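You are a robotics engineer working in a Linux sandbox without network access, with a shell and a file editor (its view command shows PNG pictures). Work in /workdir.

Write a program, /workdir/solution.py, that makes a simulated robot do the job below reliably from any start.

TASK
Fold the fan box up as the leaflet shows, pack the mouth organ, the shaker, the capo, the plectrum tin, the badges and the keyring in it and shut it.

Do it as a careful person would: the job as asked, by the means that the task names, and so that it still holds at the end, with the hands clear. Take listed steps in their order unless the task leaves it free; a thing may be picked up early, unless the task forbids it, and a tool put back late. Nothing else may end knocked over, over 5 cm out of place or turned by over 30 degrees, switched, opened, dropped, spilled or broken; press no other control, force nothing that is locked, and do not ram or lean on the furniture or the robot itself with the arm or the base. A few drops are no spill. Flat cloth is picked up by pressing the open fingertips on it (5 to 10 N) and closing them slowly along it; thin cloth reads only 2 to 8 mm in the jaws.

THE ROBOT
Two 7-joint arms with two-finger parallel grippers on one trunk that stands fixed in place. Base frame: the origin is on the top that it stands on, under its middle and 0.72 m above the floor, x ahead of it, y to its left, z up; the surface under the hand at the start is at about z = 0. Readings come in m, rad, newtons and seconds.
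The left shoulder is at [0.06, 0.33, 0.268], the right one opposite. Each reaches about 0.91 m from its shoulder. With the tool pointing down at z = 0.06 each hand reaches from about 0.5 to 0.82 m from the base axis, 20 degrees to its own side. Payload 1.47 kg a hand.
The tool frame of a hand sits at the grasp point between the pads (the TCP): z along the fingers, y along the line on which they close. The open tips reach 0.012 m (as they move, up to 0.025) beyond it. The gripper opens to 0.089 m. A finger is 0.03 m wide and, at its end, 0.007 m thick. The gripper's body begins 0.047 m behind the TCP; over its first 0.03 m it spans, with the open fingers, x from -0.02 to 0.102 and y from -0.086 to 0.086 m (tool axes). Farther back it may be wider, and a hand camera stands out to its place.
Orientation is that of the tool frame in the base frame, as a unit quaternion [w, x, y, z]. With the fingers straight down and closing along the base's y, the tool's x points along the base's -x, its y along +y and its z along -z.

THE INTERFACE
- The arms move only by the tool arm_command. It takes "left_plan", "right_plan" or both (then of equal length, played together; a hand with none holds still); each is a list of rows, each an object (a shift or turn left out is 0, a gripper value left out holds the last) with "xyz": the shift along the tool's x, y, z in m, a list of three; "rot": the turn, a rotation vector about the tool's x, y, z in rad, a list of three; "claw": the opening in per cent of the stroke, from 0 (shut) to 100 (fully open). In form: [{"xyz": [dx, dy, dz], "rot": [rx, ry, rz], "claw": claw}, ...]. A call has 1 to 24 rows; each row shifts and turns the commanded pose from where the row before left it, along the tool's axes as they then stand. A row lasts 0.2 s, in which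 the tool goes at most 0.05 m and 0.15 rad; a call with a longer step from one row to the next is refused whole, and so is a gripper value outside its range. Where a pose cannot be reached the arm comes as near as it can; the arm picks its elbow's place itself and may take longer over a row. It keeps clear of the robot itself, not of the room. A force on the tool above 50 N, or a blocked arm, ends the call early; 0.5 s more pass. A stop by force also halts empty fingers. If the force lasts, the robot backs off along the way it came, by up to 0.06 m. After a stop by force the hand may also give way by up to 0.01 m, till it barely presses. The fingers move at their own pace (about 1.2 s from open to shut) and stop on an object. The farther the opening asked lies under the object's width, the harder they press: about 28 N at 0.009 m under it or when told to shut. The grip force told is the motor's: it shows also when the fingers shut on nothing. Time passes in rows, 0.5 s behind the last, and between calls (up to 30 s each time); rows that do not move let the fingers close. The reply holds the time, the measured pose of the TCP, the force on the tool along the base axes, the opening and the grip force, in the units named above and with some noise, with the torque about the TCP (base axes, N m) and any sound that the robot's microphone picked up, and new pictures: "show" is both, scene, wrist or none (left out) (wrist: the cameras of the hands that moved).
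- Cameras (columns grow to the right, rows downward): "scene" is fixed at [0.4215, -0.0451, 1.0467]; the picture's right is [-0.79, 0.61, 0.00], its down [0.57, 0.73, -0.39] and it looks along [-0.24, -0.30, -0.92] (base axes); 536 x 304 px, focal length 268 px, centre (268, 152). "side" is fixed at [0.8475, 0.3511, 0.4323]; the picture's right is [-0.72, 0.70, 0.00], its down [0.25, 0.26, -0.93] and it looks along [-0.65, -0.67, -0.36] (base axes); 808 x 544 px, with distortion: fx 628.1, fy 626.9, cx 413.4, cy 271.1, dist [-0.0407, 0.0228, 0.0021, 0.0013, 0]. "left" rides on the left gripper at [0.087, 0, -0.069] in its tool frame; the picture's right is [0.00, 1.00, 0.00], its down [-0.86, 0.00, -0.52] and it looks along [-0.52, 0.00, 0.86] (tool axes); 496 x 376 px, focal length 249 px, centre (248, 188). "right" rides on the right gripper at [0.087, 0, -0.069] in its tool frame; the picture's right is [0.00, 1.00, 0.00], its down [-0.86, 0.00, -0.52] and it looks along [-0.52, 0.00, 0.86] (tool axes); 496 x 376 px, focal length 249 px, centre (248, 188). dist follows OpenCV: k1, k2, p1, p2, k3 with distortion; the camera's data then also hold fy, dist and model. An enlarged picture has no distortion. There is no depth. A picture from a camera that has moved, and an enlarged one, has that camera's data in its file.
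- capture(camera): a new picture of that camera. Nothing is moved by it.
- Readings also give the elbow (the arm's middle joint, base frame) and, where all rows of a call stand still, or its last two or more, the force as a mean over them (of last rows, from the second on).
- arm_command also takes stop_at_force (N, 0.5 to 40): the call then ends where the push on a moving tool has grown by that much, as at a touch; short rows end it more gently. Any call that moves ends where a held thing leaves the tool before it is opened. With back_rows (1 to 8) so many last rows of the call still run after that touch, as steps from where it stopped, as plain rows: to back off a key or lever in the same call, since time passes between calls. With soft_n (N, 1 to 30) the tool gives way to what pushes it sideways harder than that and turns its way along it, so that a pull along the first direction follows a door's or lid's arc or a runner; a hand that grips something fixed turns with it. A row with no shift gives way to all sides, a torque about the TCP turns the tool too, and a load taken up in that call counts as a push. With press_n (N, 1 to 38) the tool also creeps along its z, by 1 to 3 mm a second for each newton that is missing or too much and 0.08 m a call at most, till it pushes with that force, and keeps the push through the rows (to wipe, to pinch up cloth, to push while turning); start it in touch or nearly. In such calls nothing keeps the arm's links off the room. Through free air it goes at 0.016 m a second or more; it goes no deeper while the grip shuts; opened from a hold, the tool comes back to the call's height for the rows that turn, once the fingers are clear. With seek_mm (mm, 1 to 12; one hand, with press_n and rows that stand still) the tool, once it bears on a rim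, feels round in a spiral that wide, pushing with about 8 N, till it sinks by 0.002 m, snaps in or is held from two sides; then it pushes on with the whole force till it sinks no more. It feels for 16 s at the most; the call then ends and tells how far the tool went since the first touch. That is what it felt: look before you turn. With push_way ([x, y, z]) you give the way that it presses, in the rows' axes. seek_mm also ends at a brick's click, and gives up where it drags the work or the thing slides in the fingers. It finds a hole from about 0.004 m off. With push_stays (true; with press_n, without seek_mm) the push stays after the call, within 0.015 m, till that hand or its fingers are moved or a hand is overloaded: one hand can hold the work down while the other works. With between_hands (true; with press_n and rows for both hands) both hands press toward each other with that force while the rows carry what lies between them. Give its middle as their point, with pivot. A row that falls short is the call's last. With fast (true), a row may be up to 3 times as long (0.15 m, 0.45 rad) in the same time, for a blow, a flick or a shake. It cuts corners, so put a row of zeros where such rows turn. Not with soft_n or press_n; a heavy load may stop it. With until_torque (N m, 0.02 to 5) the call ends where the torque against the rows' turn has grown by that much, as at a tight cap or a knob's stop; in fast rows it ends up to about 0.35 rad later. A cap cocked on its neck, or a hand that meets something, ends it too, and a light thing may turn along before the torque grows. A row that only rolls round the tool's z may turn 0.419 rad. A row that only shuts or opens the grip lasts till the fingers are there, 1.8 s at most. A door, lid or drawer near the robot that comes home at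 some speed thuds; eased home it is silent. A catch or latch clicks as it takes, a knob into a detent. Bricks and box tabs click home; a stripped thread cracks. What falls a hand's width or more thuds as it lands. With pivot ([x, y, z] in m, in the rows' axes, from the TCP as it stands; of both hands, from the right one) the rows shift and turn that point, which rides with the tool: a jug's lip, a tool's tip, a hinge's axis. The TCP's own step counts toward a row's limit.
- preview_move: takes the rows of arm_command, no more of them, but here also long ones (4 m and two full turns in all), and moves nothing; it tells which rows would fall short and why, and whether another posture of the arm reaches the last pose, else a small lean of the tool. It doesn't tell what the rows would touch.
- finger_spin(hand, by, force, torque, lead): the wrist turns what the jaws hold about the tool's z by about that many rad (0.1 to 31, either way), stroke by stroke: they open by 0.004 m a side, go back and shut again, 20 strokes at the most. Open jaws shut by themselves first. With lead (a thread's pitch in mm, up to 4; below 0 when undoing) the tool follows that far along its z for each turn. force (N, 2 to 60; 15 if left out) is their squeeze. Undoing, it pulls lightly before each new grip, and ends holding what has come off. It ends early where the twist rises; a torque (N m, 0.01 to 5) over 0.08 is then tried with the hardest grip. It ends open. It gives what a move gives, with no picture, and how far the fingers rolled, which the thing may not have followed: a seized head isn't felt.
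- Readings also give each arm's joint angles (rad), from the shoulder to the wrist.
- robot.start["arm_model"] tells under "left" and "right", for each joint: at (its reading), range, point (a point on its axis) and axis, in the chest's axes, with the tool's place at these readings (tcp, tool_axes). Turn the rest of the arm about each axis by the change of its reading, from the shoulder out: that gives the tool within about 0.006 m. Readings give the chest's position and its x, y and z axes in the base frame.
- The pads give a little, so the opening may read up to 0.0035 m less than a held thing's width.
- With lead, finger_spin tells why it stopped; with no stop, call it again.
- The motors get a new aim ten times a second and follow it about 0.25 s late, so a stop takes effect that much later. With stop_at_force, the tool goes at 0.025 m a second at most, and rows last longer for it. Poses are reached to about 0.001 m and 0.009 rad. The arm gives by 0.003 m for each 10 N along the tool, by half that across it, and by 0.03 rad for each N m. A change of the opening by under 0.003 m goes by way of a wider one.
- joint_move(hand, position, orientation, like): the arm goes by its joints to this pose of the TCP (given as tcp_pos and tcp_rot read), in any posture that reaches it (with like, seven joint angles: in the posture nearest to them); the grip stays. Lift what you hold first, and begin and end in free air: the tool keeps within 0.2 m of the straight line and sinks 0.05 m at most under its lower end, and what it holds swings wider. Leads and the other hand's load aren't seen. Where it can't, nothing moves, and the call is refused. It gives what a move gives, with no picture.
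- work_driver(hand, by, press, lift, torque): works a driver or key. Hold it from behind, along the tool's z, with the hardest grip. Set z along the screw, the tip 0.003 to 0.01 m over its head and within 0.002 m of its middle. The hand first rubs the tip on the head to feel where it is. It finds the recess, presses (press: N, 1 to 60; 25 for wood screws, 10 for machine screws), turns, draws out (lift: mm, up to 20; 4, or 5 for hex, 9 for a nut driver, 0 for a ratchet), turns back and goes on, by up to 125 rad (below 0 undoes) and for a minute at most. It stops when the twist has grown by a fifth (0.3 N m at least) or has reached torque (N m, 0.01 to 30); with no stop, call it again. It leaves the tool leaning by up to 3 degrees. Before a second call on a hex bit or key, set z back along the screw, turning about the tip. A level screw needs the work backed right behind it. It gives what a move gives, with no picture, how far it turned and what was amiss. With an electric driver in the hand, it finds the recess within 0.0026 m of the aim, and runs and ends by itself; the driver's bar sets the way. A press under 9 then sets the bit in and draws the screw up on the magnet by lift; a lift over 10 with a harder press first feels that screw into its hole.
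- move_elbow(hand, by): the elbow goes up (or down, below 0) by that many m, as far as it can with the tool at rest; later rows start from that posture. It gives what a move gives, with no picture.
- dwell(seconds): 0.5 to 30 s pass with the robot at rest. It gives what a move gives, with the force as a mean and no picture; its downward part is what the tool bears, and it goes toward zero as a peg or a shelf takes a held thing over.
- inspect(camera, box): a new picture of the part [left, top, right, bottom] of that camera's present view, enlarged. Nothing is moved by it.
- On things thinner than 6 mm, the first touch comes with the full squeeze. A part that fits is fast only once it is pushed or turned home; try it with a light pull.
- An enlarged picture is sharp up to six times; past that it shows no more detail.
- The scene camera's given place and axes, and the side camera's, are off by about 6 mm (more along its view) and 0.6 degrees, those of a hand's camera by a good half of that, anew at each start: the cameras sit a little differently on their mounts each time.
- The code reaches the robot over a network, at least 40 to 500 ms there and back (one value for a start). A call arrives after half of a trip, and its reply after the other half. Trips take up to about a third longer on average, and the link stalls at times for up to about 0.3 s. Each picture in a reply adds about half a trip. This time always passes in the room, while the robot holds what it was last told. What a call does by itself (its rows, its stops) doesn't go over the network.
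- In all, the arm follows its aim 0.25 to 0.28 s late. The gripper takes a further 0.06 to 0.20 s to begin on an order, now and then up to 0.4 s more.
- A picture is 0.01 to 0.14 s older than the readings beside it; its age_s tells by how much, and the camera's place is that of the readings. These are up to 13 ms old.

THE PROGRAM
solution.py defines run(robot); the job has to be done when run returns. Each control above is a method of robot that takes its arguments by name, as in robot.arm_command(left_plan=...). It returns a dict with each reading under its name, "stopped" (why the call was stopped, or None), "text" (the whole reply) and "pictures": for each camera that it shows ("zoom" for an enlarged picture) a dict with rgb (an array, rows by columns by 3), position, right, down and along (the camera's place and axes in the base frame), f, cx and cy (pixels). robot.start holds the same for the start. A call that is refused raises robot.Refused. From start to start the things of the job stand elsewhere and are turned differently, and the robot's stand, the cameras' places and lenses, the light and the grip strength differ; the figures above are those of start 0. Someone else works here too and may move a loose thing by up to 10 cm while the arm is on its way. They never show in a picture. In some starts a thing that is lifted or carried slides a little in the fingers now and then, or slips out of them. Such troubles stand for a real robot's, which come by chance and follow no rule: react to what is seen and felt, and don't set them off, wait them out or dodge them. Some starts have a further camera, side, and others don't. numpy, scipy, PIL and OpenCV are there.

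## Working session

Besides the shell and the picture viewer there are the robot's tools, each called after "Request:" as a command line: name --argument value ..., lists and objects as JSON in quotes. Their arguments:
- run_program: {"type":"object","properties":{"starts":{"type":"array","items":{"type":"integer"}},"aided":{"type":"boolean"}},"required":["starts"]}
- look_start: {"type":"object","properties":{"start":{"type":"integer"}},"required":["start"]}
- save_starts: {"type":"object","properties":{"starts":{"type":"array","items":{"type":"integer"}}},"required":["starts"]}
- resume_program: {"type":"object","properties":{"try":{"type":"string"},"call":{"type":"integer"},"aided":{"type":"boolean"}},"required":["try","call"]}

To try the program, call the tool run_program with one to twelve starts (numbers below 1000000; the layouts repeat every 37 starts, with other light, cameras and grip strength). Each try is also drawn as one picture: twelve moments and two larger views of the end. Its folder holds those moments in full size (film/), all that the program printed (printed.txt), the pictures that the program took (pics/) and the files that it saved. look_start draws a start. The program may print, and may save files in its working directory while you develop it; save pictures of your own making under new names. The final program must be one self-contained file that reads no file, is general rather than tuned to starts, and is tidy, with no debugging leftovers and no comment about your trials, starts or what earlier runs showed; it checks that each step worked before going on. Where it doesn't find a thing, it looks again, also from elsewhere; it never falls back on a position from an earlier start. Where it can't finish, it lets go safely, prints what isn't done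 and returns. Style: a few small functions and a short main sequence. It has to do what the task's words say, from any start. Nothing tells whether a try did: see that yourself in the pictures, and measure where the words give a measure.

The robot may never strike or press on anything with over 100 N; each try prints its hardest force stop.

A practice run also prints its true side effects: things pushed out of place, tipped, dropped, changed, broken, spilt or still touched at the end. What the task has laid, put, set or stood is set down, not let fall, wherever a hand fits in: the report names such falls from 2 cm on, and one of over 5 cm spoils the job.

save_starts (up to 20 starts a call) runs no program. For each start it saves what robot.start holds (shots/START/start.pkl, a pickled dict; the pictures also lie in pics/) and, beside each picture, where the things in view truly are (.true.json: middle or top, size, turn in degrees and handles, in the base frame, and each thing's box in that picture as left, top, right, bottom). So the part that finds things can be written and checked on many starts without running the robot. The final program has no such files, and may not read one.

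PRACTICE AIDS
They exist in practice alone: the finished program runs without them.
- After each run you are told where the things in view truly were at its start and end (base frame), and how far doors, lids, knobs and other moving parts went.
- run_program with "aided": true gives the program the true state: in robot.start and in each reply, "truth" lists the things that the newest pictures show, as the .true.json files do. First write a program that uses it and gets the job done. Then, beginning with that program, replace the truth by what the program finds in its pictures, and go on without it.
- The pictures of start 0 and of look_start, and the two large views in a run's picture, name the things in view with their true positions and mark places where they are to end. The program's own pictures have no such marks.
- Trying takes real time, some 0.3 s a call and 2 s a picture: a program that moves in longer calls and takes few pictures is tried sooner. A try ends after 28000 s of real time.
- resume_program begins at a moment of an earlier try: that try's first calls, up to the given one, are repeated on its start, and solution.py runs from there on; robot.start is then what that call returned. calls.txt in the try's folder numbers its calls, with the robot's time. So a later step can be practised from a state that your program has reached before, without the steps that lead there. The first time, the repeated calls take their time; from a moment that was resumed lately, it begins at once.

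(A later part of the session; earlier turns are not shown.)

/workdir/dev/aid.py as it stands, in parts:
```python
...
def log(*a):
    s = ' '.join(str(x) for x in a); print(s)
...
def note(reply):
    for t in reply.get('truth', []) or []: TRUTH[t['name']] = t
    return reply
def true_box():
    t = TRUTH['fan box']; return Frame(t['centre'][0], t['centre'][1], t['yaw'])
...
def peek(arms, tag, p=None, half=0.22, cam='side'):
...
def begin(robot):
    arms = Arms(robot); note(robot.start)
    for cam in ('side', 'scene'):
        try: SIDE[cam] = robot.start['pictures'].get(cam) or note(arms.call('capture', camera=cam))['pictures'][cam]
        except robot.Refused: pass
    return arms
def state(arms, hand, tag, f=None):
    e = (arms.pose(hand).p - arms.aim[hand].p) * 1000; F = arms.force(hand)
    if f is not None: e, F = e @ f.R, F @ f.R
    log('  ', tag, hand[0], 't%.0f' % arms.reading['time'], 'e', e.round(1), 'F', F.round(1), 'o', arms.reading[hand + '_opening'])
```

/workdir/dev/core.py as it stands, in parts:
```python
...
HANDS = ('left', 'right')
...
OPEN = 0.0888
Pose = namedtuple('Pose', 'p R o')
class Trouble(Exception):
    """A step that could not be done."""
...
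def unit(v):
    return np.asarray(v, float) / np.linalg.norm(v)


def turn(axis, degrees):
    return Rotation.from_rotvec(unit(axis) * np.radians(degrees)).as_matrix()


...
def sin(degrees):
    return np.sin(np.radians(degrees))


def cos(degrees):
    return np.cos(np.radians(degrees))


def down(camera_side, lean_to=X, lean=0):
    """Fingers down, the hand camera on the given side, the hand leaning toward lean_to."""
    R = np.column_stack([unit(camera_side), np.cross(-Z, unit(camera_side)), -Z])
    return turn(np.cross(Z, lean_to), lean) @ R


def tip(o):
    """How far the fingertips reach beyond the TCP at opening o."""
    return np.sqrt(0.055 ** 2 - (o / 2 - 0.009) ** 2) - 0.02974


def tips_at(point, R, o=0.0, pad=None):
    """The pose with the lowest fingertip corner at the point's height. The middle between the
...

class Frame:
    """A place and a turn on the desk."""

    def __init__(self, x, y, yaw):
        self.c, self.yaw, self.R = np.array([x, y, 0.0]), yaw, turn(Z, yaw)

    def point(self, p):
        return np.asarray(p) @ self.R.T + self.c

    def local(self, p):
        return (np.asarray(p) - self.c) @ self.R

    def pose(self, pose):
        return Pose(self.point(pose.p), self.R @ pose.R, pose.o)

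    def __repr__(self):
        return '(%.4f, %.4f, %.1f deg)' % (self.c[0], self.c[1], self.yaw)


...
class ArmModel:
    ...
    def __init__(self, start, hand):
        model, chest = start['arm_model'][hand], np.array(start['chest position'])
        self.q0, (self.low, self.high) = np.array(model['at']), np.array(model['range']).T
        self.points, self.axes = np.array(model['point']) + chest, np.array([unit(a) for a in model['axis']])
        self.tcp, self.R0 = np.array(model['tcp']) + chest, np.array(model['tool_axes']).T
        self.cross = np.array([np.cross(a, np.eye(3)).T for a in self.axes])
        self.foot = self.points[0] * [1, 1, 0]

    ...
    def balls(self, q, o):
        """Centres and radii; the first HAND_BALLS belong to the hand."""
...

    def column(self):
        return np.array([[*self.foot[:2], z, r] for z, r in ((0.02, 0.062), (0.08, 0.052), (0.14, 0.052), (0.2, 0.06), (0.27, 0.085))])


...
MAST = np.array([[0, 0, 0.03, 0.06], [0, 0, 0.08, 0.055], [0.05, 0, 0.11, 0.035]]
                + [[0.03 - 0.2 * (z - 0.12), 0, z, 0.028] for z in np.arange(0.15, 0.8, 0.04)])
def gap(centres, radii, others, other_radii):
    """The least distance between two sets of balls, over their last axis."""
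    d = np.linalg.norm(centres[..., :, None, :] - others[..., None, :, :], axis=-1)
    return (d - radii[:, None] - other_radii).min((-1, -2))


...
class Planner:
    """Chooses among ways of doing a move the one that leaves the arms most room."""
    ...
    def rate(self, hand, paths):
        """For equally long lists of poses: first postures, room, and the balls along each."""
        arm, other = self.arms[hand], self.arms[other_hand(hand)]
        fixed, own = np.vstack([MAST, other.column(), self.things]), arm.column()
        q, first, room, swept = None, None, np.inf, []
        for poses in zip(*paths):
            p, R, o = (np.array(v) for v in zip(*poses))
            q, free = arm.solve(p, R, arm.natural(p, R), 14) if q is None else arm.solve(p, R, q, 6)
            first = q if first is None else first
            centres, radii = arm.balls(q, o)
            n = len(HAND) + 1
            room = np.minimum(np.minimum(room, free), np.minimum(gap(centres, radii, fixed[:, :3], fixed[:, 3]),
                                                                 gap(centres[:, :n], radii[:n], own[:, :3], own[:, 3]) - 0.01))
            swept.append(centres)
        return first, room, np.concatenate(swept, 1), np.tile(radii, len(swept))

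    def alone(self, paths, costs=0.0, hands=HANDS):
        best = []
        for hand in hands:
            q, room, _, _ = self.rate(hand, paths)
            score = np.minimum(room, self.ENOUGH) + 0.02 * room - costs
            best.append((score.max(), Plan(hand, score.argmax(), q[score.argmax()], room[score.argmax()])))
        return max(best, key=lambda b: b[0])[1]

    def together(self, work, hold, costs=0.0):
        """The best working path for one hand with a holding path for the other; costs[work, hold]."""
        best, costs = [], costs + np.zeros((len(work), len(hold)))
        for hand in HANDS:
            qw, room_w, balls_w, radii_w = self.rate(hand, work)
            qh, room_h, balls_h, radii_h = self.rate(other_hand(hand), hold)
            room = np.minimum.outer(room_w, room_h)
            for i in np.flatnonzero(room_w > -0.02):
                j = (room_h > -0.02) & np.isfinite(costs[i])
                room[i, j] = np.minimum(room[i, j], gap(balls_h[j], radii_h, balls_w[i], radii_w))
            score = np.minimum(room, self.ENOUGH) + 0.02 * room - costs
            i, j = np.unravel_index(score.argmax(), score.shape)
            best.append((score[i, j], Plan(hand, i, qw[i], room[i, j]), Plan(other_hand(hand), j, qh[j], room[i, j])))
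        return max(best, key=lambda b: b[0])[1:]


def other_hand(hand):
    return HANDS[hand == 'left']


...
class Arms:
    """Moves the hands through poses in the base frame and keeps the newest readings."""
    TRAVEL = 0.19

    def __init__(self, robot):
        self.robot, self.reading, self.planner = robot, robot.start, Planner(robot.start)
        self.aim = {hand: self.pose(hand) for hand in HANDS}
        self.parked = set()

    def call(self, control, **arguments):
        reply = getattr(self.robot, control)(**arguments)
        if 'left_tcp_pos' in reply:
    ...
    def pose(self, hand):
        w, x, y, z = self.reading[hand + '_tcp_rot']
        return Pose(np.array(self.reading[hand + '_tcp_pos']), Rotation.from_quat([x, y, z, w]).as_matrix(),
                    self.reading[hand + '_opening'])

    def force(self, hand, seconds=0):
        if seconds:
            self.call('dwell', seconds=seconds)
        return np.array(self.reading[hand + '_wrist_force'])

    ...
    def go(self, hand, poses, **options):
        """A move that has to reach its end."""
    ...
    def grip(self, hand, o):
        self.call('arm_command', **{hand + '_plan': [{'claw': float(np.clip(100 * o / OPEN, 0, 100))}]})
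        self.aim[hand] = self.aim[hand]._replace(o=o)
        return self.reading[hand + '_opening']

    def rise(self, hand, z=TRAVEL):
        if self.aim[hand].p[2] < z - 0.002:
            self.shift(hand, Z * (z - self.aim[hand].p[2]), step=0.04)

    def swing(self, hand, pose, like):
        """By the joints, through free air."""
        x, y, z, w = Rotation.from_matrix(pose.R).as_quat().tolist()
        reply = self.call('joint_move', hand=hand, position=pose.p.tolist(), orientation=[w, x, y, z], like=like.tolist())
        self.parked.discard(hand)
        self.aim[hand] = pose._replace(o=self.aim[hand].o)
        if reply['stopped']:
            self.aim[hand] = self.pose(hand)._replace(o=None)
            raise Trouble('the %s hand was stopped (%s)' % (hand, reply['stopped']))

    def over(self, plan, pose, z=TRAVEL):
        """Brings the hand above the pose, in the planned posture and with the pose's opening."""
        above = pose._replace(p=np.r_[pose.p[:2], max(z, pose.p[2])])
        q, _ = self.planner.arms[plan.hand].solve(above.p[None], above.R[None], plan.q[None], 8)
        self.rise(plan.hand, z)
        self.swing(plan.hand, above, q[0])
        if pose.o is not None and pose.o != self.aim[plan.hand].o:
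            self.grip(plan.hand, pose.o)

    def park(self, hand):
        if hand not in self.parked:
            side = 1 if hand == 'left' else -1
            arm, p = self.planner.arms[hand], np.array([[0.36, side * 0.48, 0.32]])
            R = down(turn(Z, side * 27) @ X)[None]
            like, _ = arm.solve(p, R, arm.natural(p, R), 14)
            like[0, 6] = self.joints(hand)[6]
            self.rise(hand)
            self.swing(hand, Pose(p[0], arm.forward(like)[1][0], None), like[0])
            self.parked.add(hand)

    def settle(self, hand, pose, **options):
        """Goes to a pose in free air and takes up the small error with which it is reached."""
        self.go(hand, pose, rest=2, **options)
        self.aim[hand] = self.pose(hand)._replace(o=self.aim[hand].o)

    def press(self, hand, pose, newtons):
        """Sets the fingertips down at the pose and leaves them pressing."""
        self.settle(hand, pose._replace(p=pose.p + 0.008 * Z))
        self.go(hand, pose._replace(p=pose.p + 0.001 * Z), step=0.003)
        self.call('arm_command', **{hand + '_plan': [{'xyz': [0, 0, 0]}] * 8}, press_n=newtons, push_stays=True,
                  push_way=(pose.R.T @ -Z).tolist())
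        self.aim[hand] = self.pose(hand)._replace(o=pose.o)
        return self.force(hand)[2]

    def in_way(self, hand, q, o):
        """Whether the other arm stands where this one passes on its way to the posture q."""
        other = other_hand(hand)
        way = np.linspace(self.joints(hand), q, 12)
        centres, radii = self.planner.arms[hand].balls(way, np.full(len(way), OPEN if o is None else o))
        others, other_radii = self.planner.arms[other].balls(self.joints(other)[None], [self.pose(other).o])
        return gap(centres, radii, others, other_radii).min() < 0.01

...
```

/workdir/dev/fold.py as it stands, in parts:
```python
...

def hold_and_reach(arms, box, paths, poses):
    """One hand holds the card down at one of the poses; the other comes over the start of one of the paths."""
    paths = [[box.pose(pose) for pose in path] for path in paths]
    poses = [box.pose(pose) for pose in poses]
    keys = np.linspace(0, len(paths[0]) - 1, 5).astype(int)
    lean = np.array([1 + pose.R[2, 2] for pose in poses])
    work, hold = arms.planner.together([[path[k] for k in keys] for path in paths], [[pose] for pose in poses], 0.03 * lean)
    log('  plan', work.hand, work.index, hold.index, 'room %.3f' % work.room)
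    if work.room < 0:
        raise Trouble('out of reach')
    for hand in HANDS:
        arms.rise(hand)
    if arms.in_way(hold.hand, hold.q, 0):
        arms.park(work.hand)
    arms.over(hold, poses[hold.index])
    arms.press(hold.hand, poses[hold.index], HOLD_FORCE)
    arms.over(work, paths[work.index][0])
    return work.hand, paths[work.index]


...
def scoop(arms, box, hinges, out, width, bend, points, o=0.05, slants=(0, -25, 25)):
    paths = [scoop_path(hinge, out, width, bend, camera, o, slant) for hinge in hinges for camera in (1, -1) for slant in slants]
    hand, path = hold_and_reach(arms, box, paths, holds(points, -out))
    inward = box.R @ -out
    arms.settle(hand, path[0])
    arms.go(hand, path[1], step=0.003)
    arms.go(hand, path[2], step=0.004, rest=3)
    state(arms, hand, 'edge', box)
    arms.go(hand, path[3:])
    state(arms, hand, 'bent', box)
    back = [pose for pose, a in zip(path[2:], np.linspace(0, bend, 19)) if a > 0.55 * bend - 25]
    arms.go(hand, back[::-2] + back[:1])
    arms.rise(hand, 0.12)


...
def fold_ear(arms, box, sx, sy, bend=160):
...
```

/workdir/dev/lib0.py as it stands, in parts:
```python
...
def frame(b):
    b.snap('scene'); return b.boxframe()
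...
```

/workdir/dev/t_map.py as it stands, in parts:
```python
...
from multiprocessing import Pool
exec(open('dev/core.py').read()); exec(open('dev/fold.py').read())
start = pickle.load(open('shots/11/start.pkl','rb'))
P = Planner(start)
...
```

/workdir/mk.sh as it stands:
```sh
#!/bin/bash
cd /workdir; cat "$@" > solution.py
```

View /workdir/pics/m.png

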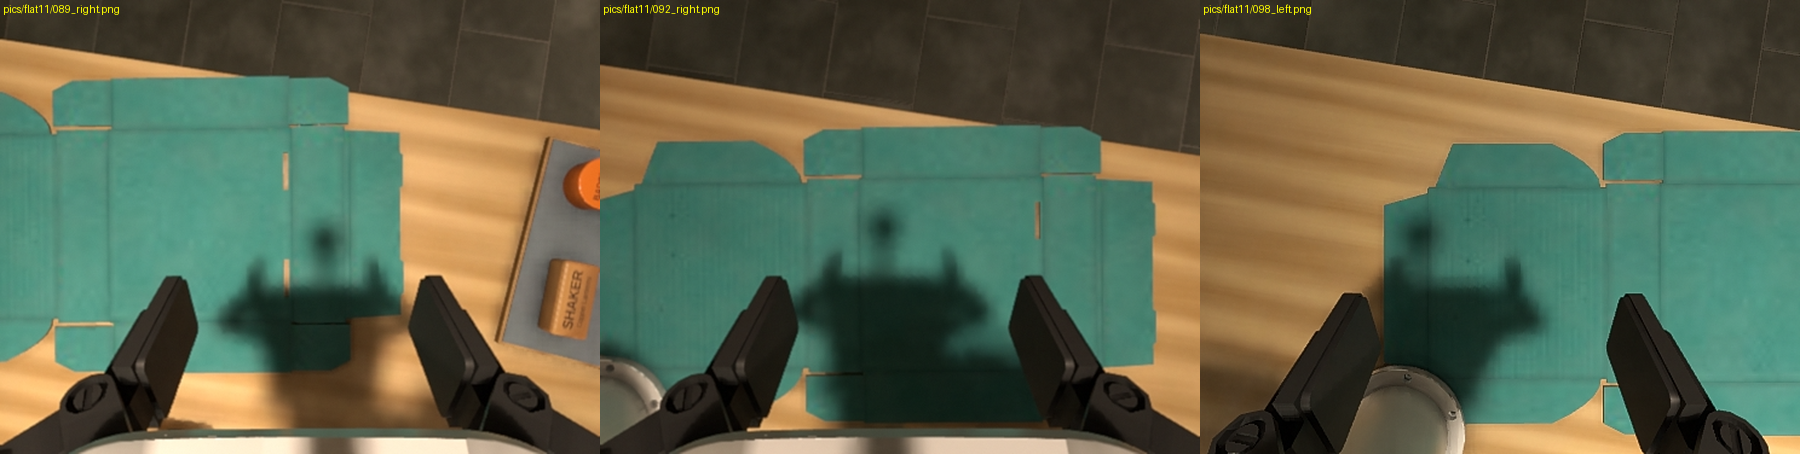

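```bash
cd /workdir; cat > dev/t_guard.py <<'E'
import pickle
exec(open('dev/core.py').read())
P = Planner(pickle.load(open('shots/11/start.pkl','rb')))
for d in pickle.load(open('runs/019_start11/guard.pkl','rb')):
    h=d['h']; o=other_hand(h)
    c,r=P.arms[h].balls(d['q'][None],[d['o']]); c2,r2=P.arms[o].balls(d['q2'][None],[d['o2']])
    out=[]
    for name,(cc,rr),n in (('arm',(c2[0],r2),99),('mast',(MAST[:,:3],MAST[:,3]),99),('own',(P.arms[h].column()[:,:3],P.arms[h].column()[:,3]),13),('col',(P.arms[o].column()[:,:3],P.arms[o].column()[:,3]),99)):
        D=np.linalg.norm(c[0,:n,None]-cc[None],axis=-1)-r[:n,None]-rr
        i,j=np.unravel_index(D.argmin(),D.shape)
        if D.min()<0.05: out.append('%s %.0f (%d,%d)'%(name,1000*D.min(),i,j))
    w=d['why'] or ''
    print(d['kind'],h[0],out,'F%.0f'%d['F'],w[w.find('(row')+7:][:50], 'q4 %.2f q2 %.2f'%(d['q'][3],d['q'][1]))
E
python3 dev/t_guard.py; cat pics/flat11/089_right.json; cat > dev/t_out.py <<'E'
import json
exec(open('dev/core.py').read())
from PIL import Image
def load(f):
    d=json.load(open(f+'.json')); c={k:np.array(v) if isinstance(v,list) else v for k,v in d.items()}; c['rgb']=np.array(Image.open(f+'.png').convert('RGB')); return c
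def rectb(c,box,x0,x1,y0,y1,res,z):
    xs=np.arange(x1,x0,-res); ys=np.arange(y1,y0,-res)
    A,B=np.meshgrid(xs,ys,indexing='ij'); d=box.point(np.stack([A,B,np.full_like(A,z)],-1))-c['position']
    zz=d@c['along']; u=c['cx']+c['f']*(d@c['right'])/zz; v=c['cy']+c['f']*(d@c['down'])/zz
    return cv2.remap(c['rgb'],(u-0.5).astype('f'),(v-0.5).astype('f'),cv2.INTER_CUBIC)
E
```

```text
arm l ['arm -7 (3,5)'] F18  the arm would meet the other arm; short by 0.01 m q4 2.68 q2 -0.45
arm l ['arm -9 (7,8)'] F13  q4 2.64 q2 -0.29
arm l ['arm -2 (2,5)'] F21  q4 2.80 q2 -0.45
arm l ['arm -13 (7,9)'] F7  q4 2.35 q2 -0.32
arm l ['arm -6 (7,8)'] F4  q4 2.58 q2 -0.27
arm r ['arm -5 (2,6)'] F32  q4 2.52 q2 -0.32
arm r ['arm -4 (3,5)'] F15  q4 2.19 q2 0.12
arm r ['arm 1 (2,3)'] F25  q4 2.05 q2 0.48
arm r ['arm -20 (2,6)'] F18  q4 2.47 q2 0.79
arm r ['arm -10 (3,5)'] F8  q4 2.12 q2 0.17
arm l ['arm -15 (9,11)'] F1  the arm would meet the other arm; short by 0.004  q4 2.80 q2 -0.61
arm l ['arm -7 (6,9)'] F0  the arm would meet the other arm; short by 0.006  q4 2.57 q2 -0.38
arm l ['arm -11 (7,7)'] F22  q4 2.34 q2 0.36
arm l ['arm -11 (6,8)'] F10  q4 2.47 q2 -0.20
arm l ['arm -23 (7,9)'] F0  the arm would meet the other arm; short by 0.012  q4 2.50 q2 -0.21
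arm r ['arm -11 (3,6)'] F20  q4 2.39 q2 -0.05
arm r ['arm -13 (3,6)'] F9  q4 2.51 q2 -0.14
arm r ['arm -11 (12,11)'] F12  q4 2.11 q2 0.28
arm r ['arm -5 (2,5)'] F27  q4 1.70 q2 0.47
arm r ['arm -7 (6,9)'] F1  the arm would meet the other arm; short by 0.006  q4 2.57 q2 -0.16
arm l ['arm -12 (2,6)'] F11  q4 1.78 q2 0.39
arm l ['arm -17 (6,8)'] F15  q4 2.68 q2 -0.25
arm l ['arm -11 (0,6)'] F29  q4 2.35 q2 -0.14
arm l ['arm -10 (3,6)'] F16  q4 2.18 q2 0.54
arm l ['arm -18 (2,6)'] F12  q4 2.15 q2 0.19
arm r ['arm -3 (0,3)'] F7  q4 2.39 q2 -0.08
arm r ['arm -8 (6,5)'] F14  q4 2.29 q2 0.00
arm r ['arm -0 (3,3)'] F10  q4 2.50 q2 -0.08
arm r ['arm -6 (3,3)'] F19  q4 2.62 q2 -0.30
arm r ['arm -9 (6,7)'] F31  q4 2.51 q2 -0.13
own l ['mast 8 (16,11)', 'own -11 (12,4)'] F0  the arm would meet the robot's body; short by 0.0 q4 3.12 q2 -1.04
own l ['own 13 (3,3)'] F1  the arm would meet the robot's body; short by 0.0 q4 3.04 q2 -0.83
own l ['own -4 (12,4)'] F1  the arm would meet the robot's body; short by 0.0 q4 3.10 q2 -1.00
col l ['arm 42 (11,18)', 'col 34 (9,4)'] F1  the arm would meet the other arm; short by 0.009  q4 1.77 q2 0.50
col l ['mast 42 (13,8)', 'col 41 (7,4)'] F1  the arm would meet the other arm; short by 0.006  q4 2.19 q2 0.27
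col l ['col 37 (7,4)'] F1  the arm would meet the other arm; short by 0.012  q4 1.98 q2 0.32
own r ['own 13 (6,4)'] F0  the arm would meet the robot's body; short by 0.0 q4 3.02 q2 -0.79
own r ['own 3 (12,4)'] F1  the arm would meet the robot's body; short by 0.0 q4 3.07 q2 -0.92
own r ['mast 13 (16,11)', 'own -4 (12,4)'] F0  the arm would meet the robot's body; short by 0.0 q4 3.10 q2 -1.01
col r ['arm 41 (12,18)', 'col 10 (7,4)'] F1  the arm would meet the other arm; short by 0.012  q4 1.28 q2 0.75
col r ['mast 48 (13,8)', 'col 2 (6,4)'] F0  the arm would meet the other arm; short by 0.009  q4 2.15 q2 0.34
col r [] F1  the arm would meet the other arm; short by 0.011  q4 2.09 q2 0.28
{"position": [0.2714, -0.086, 0.2938], "right": [0.1529, -0.9883, -0.0013], "down": [-0.9883, -0.1529, 0.0031], "along": [-0.0033, 0.0008, -1.0], "f": 249.4, "cx": 248.0, "cy": 188.0, "age_s": 0.016}
```

```bash
cd /workdir; sed -i 's/D.min()<0.05/D.min()<0.09/' dev/t_guard.py; python3 dev/t_guard.py | tail -12; cat > dev/t_out2.py <<'E'
exec(open('dev/t_out.py').read())
box=Frame(0.255,0.014,9)
res=0.0004
ims=[]
for f,(y0,y1) in (('089_right',(-0.22,0.10)),('098_left',(0.07,0.39))):
    c=load('pics/flat11/'+f)
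    im=rectb(c,box,-0.02,0.17,y0,y1,res,0.003)
    for x in np.arange(0,0.17,0.02):
        v=int(round((0.17-x)/res)); cv2.line(im,(0,v),(12,v),(255,0,0),1); cv2.putText(im,'%d'%round(x*1000),(14,v+4),0,0.35,(255,255,0),1)
    for y in np.arange(-0.22,0.39,0.02):
        u=int(round((y1-y)/res)); cv2.line(im,(u,0),(u,12),(255,0,0),1); cv2.putText(im,'%d'%round(y*1000),(u-10,24),0,0.35,(255,255,0),1)
    ims.append(im[:474,:799])
Image.fromarray(np.hstack(ims[::-1])).save('pics/m.png')
E
python3 dev/t_out2.py
```

```text
own l ['mast 8 (16,11)', 'own -11 (12,4)'] F0  the arm would meet the robot's body; short by 0.0 q4 3.12 q2 -1.04
own l ['own 13 (3,3)'] F1  the arm would meet the robot's body; short by 0.0 q4 3.04 q2 -0.83
own l ['own -4 (12,4)'] F1  the arm would meet the robot's body; short by 0.0 q4 3.10 q2 -1.00
col l ['arm 42 (11,18)', 'mast 75 (15,10)', 'col 34 (9,4)'] F1  the arm would meet the other arm; short by 0.009  q4 1.77 q2 0.50
col l ['mast 42 (13,8)', 'col 41 (7,4)'] F1  the arm would meet the other arm; short by 0.006  q4 2.19 q2 0.27
col l ['arm 68 (11,18)', 'mast 75 (13,8)', 'col 37 (7,4)'] F1  the arm would meet the other arm; short by 0.012  q4 1.98 q2 0.32
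own r ['own 13 (6,4)'] F0  the arm would meet the robot's body; short by 0.0 q4 3.02 q2 -0.79
own r ['own 3 (12,4)'] F1  the arm would meet the robot's body; short by 0.0 q4 3.07 q2 -0.92
own r ['mast 13 (16,11)', 'own -4 (12,4)'] F0  the arm would meet the robot's body; short by 0.0 q4 3.10 q2 -1.01
col r ['arm 41 (12,18)', 'mast 78 (16,10)', 'col 10 (7,4)'] F1  the arm would meet the other arm; short by 0.012  q4 1.28 q2 0.75
col r ['arm 86 (6,18)', 'mast 48 (13,8)', 'col 2 (6,4)'] F0  the arm would meet the other arm; short by 0.009  q4 2.15 q2 0.34
col r ['arm 60 (11,18)', 'mast 58 (13,8)', 'col 52 (8,4)'] F1  the arm would meet the other arm; short by 0.011  q4 2.09 q2 0.28
```

View /workdir/pics/m.png

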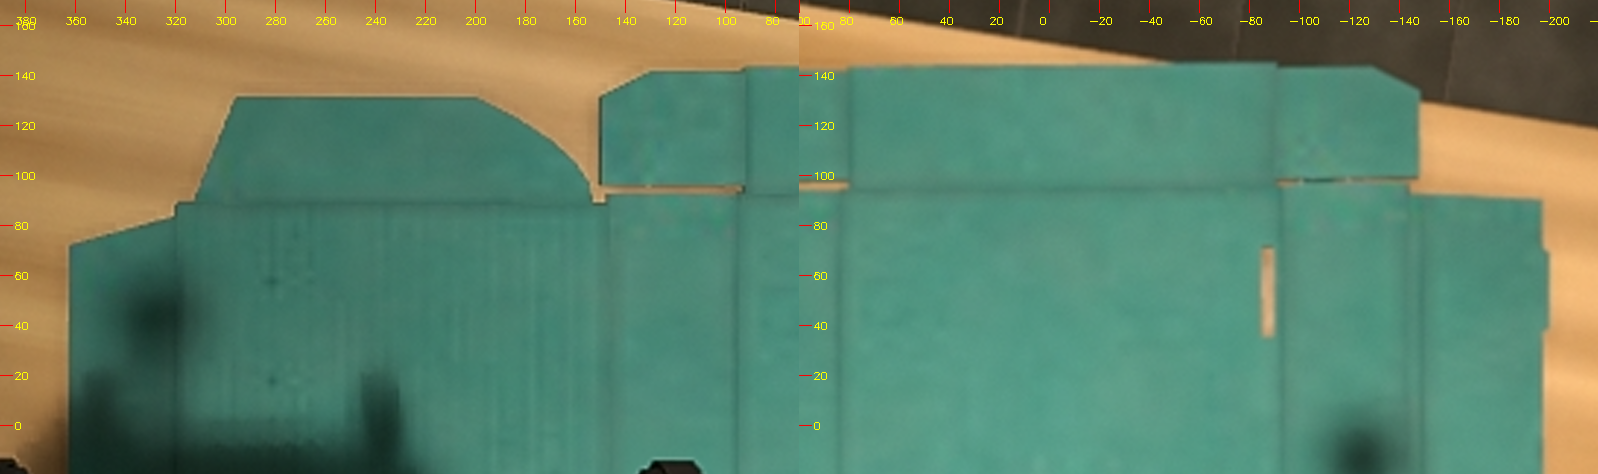

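```bash
cd /workdir
python3 - <<'E'
s=open('dev/core.py').read()
s=s.replace('''    def column(self):
        return np.array([[*self.foot[:2], z, r] for z, r in ((0.02, 0.062), (0.08, 0.052), (0.14, 0.052), (0.2, 0.06), (0.27, 0.085))])''',
'''    def column(self, shoulder):
        return np.array([[*self.foot[:2], z, r] for z, r in ((0.02, 0.065), (0.08, 0.06), (0.14, 0.06), (0.2, 0.07), (0.27, shoulder))])''')
s=s.replace("other.column(), self.things]), arm.column()","other.column(0.12), self.things]), arm.column(0.095)").replace("own[:, 3]) - 0.01))","own[:, 3])))")
s=s.replace("return first, room, np.concatenate(swept, 1), np.tile(radii, len(swept))","return first, room, swept, radii")
s=s.replace("gap(balls_h[j], radii_h, balls_w[i], radii_w))","gap(balls_h[-1][j], radii_h, balls_w[i], radii_w))")
s=s.replace("            room = np.minimum.outer(room_w, room_h)\n","            balls_w, radii_w = np.concatenate(balls_w, 1), np.tile(radii_w, len(balls_w))\n            room = np.minimum.outer(room_w, room_h)\n")
s=s.replace('''class Frame:''','''def lifted(pose, z=0.15):
    """The pose drawn back along the fingers to a height at which the hand travels."""
    return pose._replace(p=pose.p + pose.R[:, 2] * max(0, z - pose.p[2]) / pose.R[2, 2])


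class Frame:''')
a=s.index("    def rise(self"); b=s.index("    def swing(")
s=s[:a]+'''    def rise(self, hand, z=0.15):
        if self.aim[hand].p[2] < z - 0.012:
            self.go(hand, lifted(self.aim[hand], z), step=0.04)

'''+s[b:]
a=s.index("    def over(self"); b=s.index("    def park(")
s=s[:a]+'''    def over(self, plan, pose):
        """Brings the hand above the pose, in the planned posture and with the pose's opening."""
        self.rise(plan.hand)
        if self.in_way(plan.hand, plan.q):
            self.park(plan.hand)
            log('  via park', self.in_way(plan.hand, plan.q))
        self.swing(plan.hand, lifted(pose), plan.q)
        if pose.o is not None and pose.o != self.aim[plan.hand].o:
            self.grip(plan.hand, pose.o)

'''+s[b:]
s=s.replace("def in_way(self, hand, q, o):","def in_way(self, hand, q):").replace("np.full(len(way), OPEN if o is None else o)","np.full(len(way), self.pose(hand).o)").replace("    TRAVEL = 0.19\n","").replace("min() < 0.01","min() < 0.004")
s=s.replace("self.settle(hand, pose._replace(p=pose.p + 0.008 * Z))","self.settle(hand, lifted(pose, pose.p[2] + 0.008))")
open('dev/core.py','w').write(s)
s=open('dev/fold.py').read()
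s=s.replace("[[path[k] for k in keys] for path in paths], [[pose] for pose in poses]","[outline(path) for path in paths], [[lifted(pose), pose] for pose in poses]")
s=s.replace("    keys = np.linspace(0, len(paths[0]) - 1, 5).astype(int)\n","").replace("hold.q, 0)","hold.q)").replace("arms.rise(hand, 0.12)","arms.rise(hand)")
s=s.replace("def hold_and_reach(",'''def outline(path):
    """The few poses by which a path is judged."""
    return [lifted(path[0])] + [path[k] for k in np.linspace(0, len(path) - 1, 4).astype(int)]


def hold_and_reach(''')
s+='''

def slide(arms, box, goal, walls):
    """Pinches one of the upright walls and slides the box to the goal."""
    turned = (goal.yaw - box.yaw + 180) % 360 - 180
    way = [Frame(*(box.c + (goal.c - box.c) * t)[:2], box.yaw + turned * t) for t in np.linspace(0, 1, 13)]
    grips = [Pose(np.r_[point, 0.043], turn(out, slant) @ down(camera * np.cross(Z, out)), 0.05)
             for point, out in walls for camera in (1, -1) for slant in (0, -20, 20)]
    paths = [[frame.pose(grip) for frame in way] for grip in grips]
    plan = arms.planner.alone([outline(path) for path in paths])
    log('  slide', plan.hand, plan.index, 'room %.3f' % plan.room)
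    hand, path = plan.hand, paths[plan.index]
    arms.park(other_hand(hand))
    arms.over(plan, path[0])
    arms.go(hand, path[0])
    arms.grip(hand, 0)
    state(arms, hand, 'pinched', box)
    arms.go(hand, [pose._replace(o=0) for pose in path[1:]])
    state(arms, hand, 'slid', goal)
    arms.grip(hand, 0.05)
    arms.rise(hand)
'''
open('dev/fold.py','w').write(s)
import pickle
st=pickle.load(open('shots/11/start.pkl','rb'))
s=open('dev/aid.py').read()
s=s.replace("    arms = Arms(robot); note(robot.start)","    if 'arm_model' not in robot.start:\n        if 'left_tcp_pos' not in robot.start: robot.start.update(robot.dwell(seconds=0.5))\n        robot.start['arm_model'] = MODEL; robot.start.setdefault('pictures', {})\n    arms = Arms(robot); note(robot.start)")
s+="MODEL = %r\n" % st['arm_model']
open('dev/aid.py','w').write(s)
print(st['chest position'])
E
cat > dev/e12.py <<'E'
def run(robot):
    arms = begin(robot); box = true_box()
    scoop(arms, box, [np.array([0.0965, 0, 0])], X, 0.051, 142, [(-x, 0) for x in (0.02, 0.045)], slants=(25, -25))
    peek(arms, 'side', box.c); box = true_box()
    slide(arms, box, Frame(0.29, -0.03, 5), [((0.0965, y), X) for y in (-0.05, 0.05)])
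    peek(arms, 'slid', box.c); box = true_box()
    scoop(arms, box, [np.array([-0.0965, -0.05, 0])], -X, 0.051, 142, [(x, -0.05) for x in (0.02, 0.045)])
    peek(arms, 'side', box.c); box = true_box()
    for sy in (-1, 1):
        for sx in (1, -1):
            fold_ear(arms, box, sx, sy)
            peek(arms, 'ear', box.c); box = true_box()
    for h in HANDS: arms.rise(h)
    peek(arms, 'end', cam='scene')
E
./mk.sh dev/core.py dev/aid.py dev/fold.py dev/e12.py
```

```text
[0.0, 0.0002, 0.2679]
```

Request:
run_program --starts '[11]' --aided true

```text
start 11: the program crashed; ended at 107 s after 49 calls; force stops 0; side effects: fan box back is still touched; picture: runs/020_start11/film.png
truly, at the start (base frame, m): fan box middle [0.255, 0.014, 0.002], turned 9.0 degrees; mouth organ middle [0.225, -0.502, 0.019], turned -3.0 degrees; fan box inside top [0.254, 0.016, 0.003], turned 9.0 degrees; shaker middle [0.24, -0.343, 0.018], turned -2.0 degrees; capo middle [0.232, -0.422, 0.017], turned -7.0 degrees; plectrum tin middle [0.334, -0.512, 0.016], turned -8.0 degrees; badges middle [0.349, -0.353, 0.017], turned -5.0 degrees; keyring middle [0.342, -0.433, 0.018], turned -1.0 degrees; lead tester power switch middle [-0.075, -0.728, 0.122], turned to -0.0 degrees (shut 0.0, open 50.0); lead tester test button middle [-0.13, -0.8, 0.113], slid to -0.0 (shut 0.0, open 0.002); fan box right front ear middle [0.394, -0.082, 0.002], turned to -0.0 degrees (shut 90.0, open 0.0); fan box right side middle [0.375, 0.034, 0.002], turned to 0.0 degrees (shut 90.0, open 0.0); fan box right back ear middle [0.356, 0.149, 0.002], turned to 0.0 degrees (shut 90.0, open 0.0); fan box front wall middle [0.273, -0.102, 0.002], turned to -0.0 degrees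 (shut 90.0, open 0.0); fan box wall top middle [0.278, -0.13, 0.002], turned to -0.0 degrees (shut 90.0, open 0.0); fan box inner wall middle [0.283, -0.158, 0.002], turned to 0.0 degrees (shut 90.0, open 0.0)
truly, at the end (base frame, m): fan box middle [0.292, -0.029, 0.002], turned 5.0 degrees; mouth organ middle [0.225, -0.502, 0.019], turned -3.0 degrees; fan box inside top [0.292, -0.028, 0.003], turned 5.0 degrees; shaker middle [0.24, -0.343, 0.018], turned -2.0 degrees; capo middle [0.232, -0.422, 0.017], turned -7.0 degrees; plectrum tin middle [0.334, -0.512, 0.016], turned -8.0 degrees; badges middle [0.349, -0.353, 0.017], turned -5.0 degrees; keyring middle [0.342, -0.433, 0.018], turned -1.0 degrees; fan box back wall middle [0.281, 0.087, 0.001], turned to 0.0 degrees (shut 90.0, open 0.0); fan box right back ear middle [0.388, 0.097, 0.025], turned to -1.2 degrees (shut 90.0, open 0.0); fan box lid middle [0.271, 0.199, 0.002], turned to 0.2 degrees (shut 90.0, open 0.0); fan box right front ear middle [0.381, -0.116, 0.036], turned to 78.5 degrees (shut 90.0, open 0.0); fan box left back ear middle [0.16, 0.076, 0.002], turned to 0.1 degrees (shut 90.0, open 0.0); fan box right lid wing middle [0.382, 0.212, 0.002], turned to 0.0 degrees (shut 90.0, open 0.0); fan box right side middle [0.398, -0.02, 0.025], turned to 66.2 degrees (shut 90.0, open 0.0); fan box front wall middle [0.303, -0.146, 0.002], turned to 0.1 degrees (shut 90.0, open 0.0)
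truly, parts that move: lead tester power switch turns from 0 (shut) to 50 (open) degrees: -0 at the start, -0 to -0 on the way, -0 at the end; lead tester test button slides from 0 (shut) to 2 (open) mm: -0 at the start, -0 to -0 on the way, -0 at the end; fan box right front ear turns from 90 (shut) to 0 (open) degrees: -0 at the start, -1.4 to 152.1 on the way, 78.5 at the end; fan box right side turns from 90 (shut) to 0 (open) degrees: 0 at the start, 0 to 135.3 on the way, 66.2 at the end; fan box right back ear turns from 90 (shut) to 0 (open) degrees: 0 at the start, -1.4 to 0 on the way, -1.2 at the end; fan box front wall turns from 90 (shut) to 0 (open) degrees: -0 at the start, -0 to 0.2 on the way, 0.1 at the end; fan box wall top turns from 90 (shut) to 0 (open) degrees: -0 at the start, -0 to -0 on the way, -0 at the end; fan box inner wall turns from 90 (shut) to 0 (open) degrees: 0 at the start, 0 to 0 on the way, -0 at the end
  plan left 1 47 room 0.016
   edge l t24 e [ 6.7 -0.4  1.8] F [ 9.4 -0.2  0.4] o 0.0516
   bent l t28 e [ 2.2 -0.7  2.8] F [2.3 0.5 6.3] o 0.0505
   side [0.255, 0.016, 0.002] 9.0 0 {'right side': 69.7, 'right back ear': -1.2}
  slide left 11 room 0.101
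   pinched l t43 e [-0.4  0.6 -0.1] F [-0.9  0.1  1.1] o 0.0029
   slid l t46 e [ 0.4  0.4 -0. ] F [0.4 1.1 0. ] o 0.0029
   slid [0.288, -0.031, 0.002] 5.0 0 {'right side': 69.7, 'right back ear': -1.2, 'right front ear': -1.2}
  plan left 0 25 room 0.025
  via park True
   edge l t72 e [-3.7 -0.1 -0.9] F [-6.9  1.4  0.8] o 0.0512
   bent l t76 e [-0.1  0.1  0.2] F [ 0.6  0.  -0.1] o 0.0502
   side [0.292, -0.029, 0.002] 5.0 0 {'right side': 69.6, 'right front ear': -1.2, 'right back ear': -1.2}
  plan right 0 26 room 0.064
   ear r t102 e [-0.2 -1.1  0.1] F [ 0.6 -0.4  0.7] o 0.0
   ear [0.292, -0.029, 0.002] 5.0 0 {'right back ear': -1.2, 'right front ear': 78.5, 'right side': 66.2}
  plan left 0 50 room -0.020
Traceback (most recent call last):
  File "solution.py", line 503, in run
    fold_ear(arms, box, sx, sy)
    ~~~~~~~~^^^^^^^^^^^^^^^^^^^
  File "solution.py", line 466, in fold_ear
    hand, path = hold_and_reach(arms, box, paths, holds(points, unit([-0.5 * sx, -sy, 0])))
                 ~~~~~~~~~~~~~~^^^^^^^^^^^^^^^^^^^^^^^^^^^^^^^^^^^^^^^^^^^^^^^^^^^^^^^^^^^^
  File "solution.py", line 417, in hold_and_reach
    raise Trouble('out of reach')
<run_path>.Trouble: out of reach
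```

```bash
cd /workdir; cat > dev/fold.py <<'E'


# ---------------------------------------------------------------- folding

CARD = 0.003
HOLD_FORCE = 28
Job = namedtuple('Job', 'paths holds costs')


def holds(points, away):
    """Poses of shut fingertips on the card at the points, leaning roughly away from the work."""
    leans = [(away, 12), (away, 30)] + [(turn(Z, a) @ away, 30) for a in (-90, -45, 45, 90)]
    return [tips_at(np.r_[point[:2], CARD], down(turn(Z, a) @ X, *lean))
            for point in points for a in (0, 90, 180, 270) for lean in leans]


def tilt(pose):
    return 1 + pose.R[2, 2]


def outline(path):
    """The few poses by which a path is judged."""
    return [lifted(path[0])] + [path[k] for k in np.linspace(0, len(path) - 1, 4).astype(int)]


def plan_job(arms, box, job):
    costs = job.costs + 0.03 * np.add.outer([tilt(path[0]) for path in job.paths], [tilt(pose) for pose in job.holds])
    return arms.planner.together([[box.pose(pose) for pose in outline(path)] for path in job.paths],
                                 [[box.pose(lifted(pose)), box.pose(pose)] for pose in job.holds], costs)


def hold_and_reach(arms, box, job):
    """One hand holds the card down; the other comes over the start of its path, which is returned."""
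    work, hold = plan_job(arms, box, job)
    log('  plan', work.hand, work.index, hold.index, 'room %.3f' % work.room)
    if work.room < 0:
        raise Trouble('out of reach')
    for hand in HANDS:
        arms.rise(hand)
    if arms.in_way(hold.hand, hold.q):
        arms.park(work.hand)
    pose = box.pose(job.holds[hold.index])
    arms.over(hold, pose)
    arms.press(hold.hand, pose, HOLD_FORCE)
    now = arms.pose(hold.hand)
    log('   holder moved', (1000 * (now.p + now.R[:, 2] * tip(0) - pose.p - pose.R[:, 2] * tip(0))).round(1), arms.force(hold.hand))
    path = [box.pose(pose) for pose in job.paths[work.index]]
    arms.over(work, path[0])
    return work.hand, path


def scoop_job(hinge, out, along, inside, radii, bend, o=0.05):
    """A pad meets the edge of a flat panel, lifts it by friction and leads it round its crease.
    radii: the pad's distance from the crease at 0, 45 and 80 degrees; the first is the panel's width."""
    def path(start, R):
        def at(r, angle=0, z=0.0003):
            return tips_at(start + out * r * cos(angle) + Z * (r * sin(angle) + z), R, o, out)
        arc = [at(np.interp(a, [0, 45, 80], radii) - 0.008, a, np.interp(a, [90, 150], [0.0003, 0.002]))
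               for a in np.linspace(0, bend, 19)]
        return [at(radii[0] + 0.009, z=0.008), at(radii[0] + 0.009)] + arc
    side = np.cross(Z, out)
    starts = [np.r_[hinge, 0] + side * s for s in along]
    paths = [path(start, turn(out, slant) @ down(camera * side, out, 6))
             for start in starts for camera in (1, -1) for slant in (0, -25, 25)]
    poses = holds([start - out * d for start in starts for d in inside], -out)
    in_line = np.equal.outer(np.arange(len(paths)) * len(starts) // len(paths), np.arange(len(poses)) * len(starts) // len(poses))
    return Job(paths, poses, np.where(in_line, 0, np.inf))


def scoop(arms, box, job, out, newtons=11):
    hand, path = hold_and_reach(arms, box, job)
    inward, extra = box.R @ -out, 0.0
    arms.settle(hand, path[0])
    idle = arms.force(hand, 0.5)
    arms.go(hand, path[1], step=0.003)
    for extra_step in range(6):
        extra = extra if extra_step else -0.004
        arms.go(hand, path[2]._replace(p=path[2].p + inward * extra), step=0.004, rest=2)
        missing = newtons + (arms.force(hand) - idle) @ inward
        if missing < 1:
            break
        extra += min(missing / 1600, 0.005)
    log('   extra %.1f mm' % (1000 * extra))
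    state(arms, hand, 'edge', box)
    arc = [pose._replace(p=pose.p + inward * extra) for pose in path[3:]]
    arms.go(hand, arc)
    state(arms, hand, 'bent', box)
    return hand, arc


def let_spring(arms, hand, arc):
    """Follows the panel back past where it comes to rest, and lifts the hand."""
    arms.go(hand, arc[:4:-2])
    arms.rise(hand)


def ear_job(sx, sy, bend=165, r=0.04, z=0.015):
    """Shut fingertips sweep an upright ear round its crease."""
    def at(R, angle, off=0.0):
        along, across = sy * Y * cos(angle) - sx * X * sin(angle), -sx * X * cos(angle) - sy * Y * sin(angle)
        thick = abs(across @ R[:, 0]) * 0.015 + abs(across @ R[:, 1]) * 0.008 + max(0, -across @ R[:, 2]) * 0.035
        return tips_at(np.array([sx * 0.0965, sy * 0.088, z]) + along * r - across * (thick + CARD / 2 + off), R)
    turns = [down(turn(Z, a) @ X, *lean) for a in (0, 90, 180, 270)
             for lean in [(X, 0)] + [(turn(Z, b) @ X, 20) for b in (0, 90, 180, 270)]]
    paths = [[at(R, 0, 0.032)] + [at(R, angle) for angle in np.linspace(0, bend, 17)] for R in turns]
    points = [(-sx * x, -sy * y) for x in (-0.03, 0.03) for y in (0.03, 0.115)]
    return Job(paths, holds(points, unit([-0.5 * sx, -sy, 0])), 0)


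def fold_ear(arms, box, job):
    hand, path = hold_and_reach(arms, box, job)
    arms.go(hand, path[0])
    arms.go(hand, path[1:])
    state(arms, hand, 'ear', box)
    let_spring(arms, hand, path[1:])


def side_job(sx):
    return scoop_job((sx * 0.0965, 0), sx * X, (-0.055, 0, 0.055), (0.115, 0.14), (0.051, 0.051, 0.047), 147)


def slide(arms, box, goal, walls):
    """Pinches one of the upright walls and slides the box to the goal."""
    turned = (goal.yaw - box.yaw + 180) % 360 - 180
    way = [Frame(*(box.c + (goal.c - box.c) * t)[:2], box.yaw + turned * t) for t in np.linspace(0, 1, 13)]
    grips = [Pose(np.r_[point, 0.043], turn(out, slant) @ down(camera * np.cross(Z, out)), 0.05)
             for point, out in walls for camera in (1, -1) for slant in (0, -20, 20)]
    paths = [[frame.pose(grip) for frame in way] for grip in grips]
    plan = arms.planner.alone([outline(path) for path in paths], 0.03 * np.array([tilt(grip) for grip in grips]))
    log('  slide', plan.hand, plan.index, 'room %.3f' % plan.room)
    hand, path = plan.hand, paths[plan.index]
    arms.park(other_hand(hand))
    arms.over(plan, path[0])
    arms.go(hand, path[0])
    arms.grip(hand, 0)
    state(arms, hand, 'pinched', box)
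    arms.go(hand, [pose._replace(o=0) for pose in path[1:]])
    state(arms, hand, 'slid', goal)
    arms.grip(hand, 0.05)
    arms.rise(hand)
E
cat > dev/e12.py <<'E'
def run(robot):
    arms = begin(robot); box = true_box()
    let_spring(arms, *scoop(arms, box, side_job(1), X))
    peek(arms, 'side', box.c); box = true_box()
    slide(arms, box, Frame(0.32, 0.19, 10), [((0.0965, y), X) for y in (-0.05, 0.05)])
    peek(arms, 'slid', box.c); box = true_box()
    let_spring(arms, *scoop(arms, box, side_job(-1), -X))
    peek(arms, 'side', box.c); box = true_box()
    for sy in (-1, 1):
        for sx in (1, -1):
            fold_ear(arms, box, ear_job(sx, sy))
            peek(arms, 'ear', box.c); box = true_box()
    job = scoop_job((0, -0.0915), -Y, (0,), (0.15, 0.2), (0.1075, 0.095, 0.085), 60)
    hand, arc = scoop(arms, box, job, -Y, 7)
    peek(arms, 'front', box.c)
    let_spring(arms, hand, arc)
    peek(arms, 'front', box.c)
E
./mk.sh dev/core.py dev/aid.py dev/fold.py dev/e12.py
```

```text
(no output)
```

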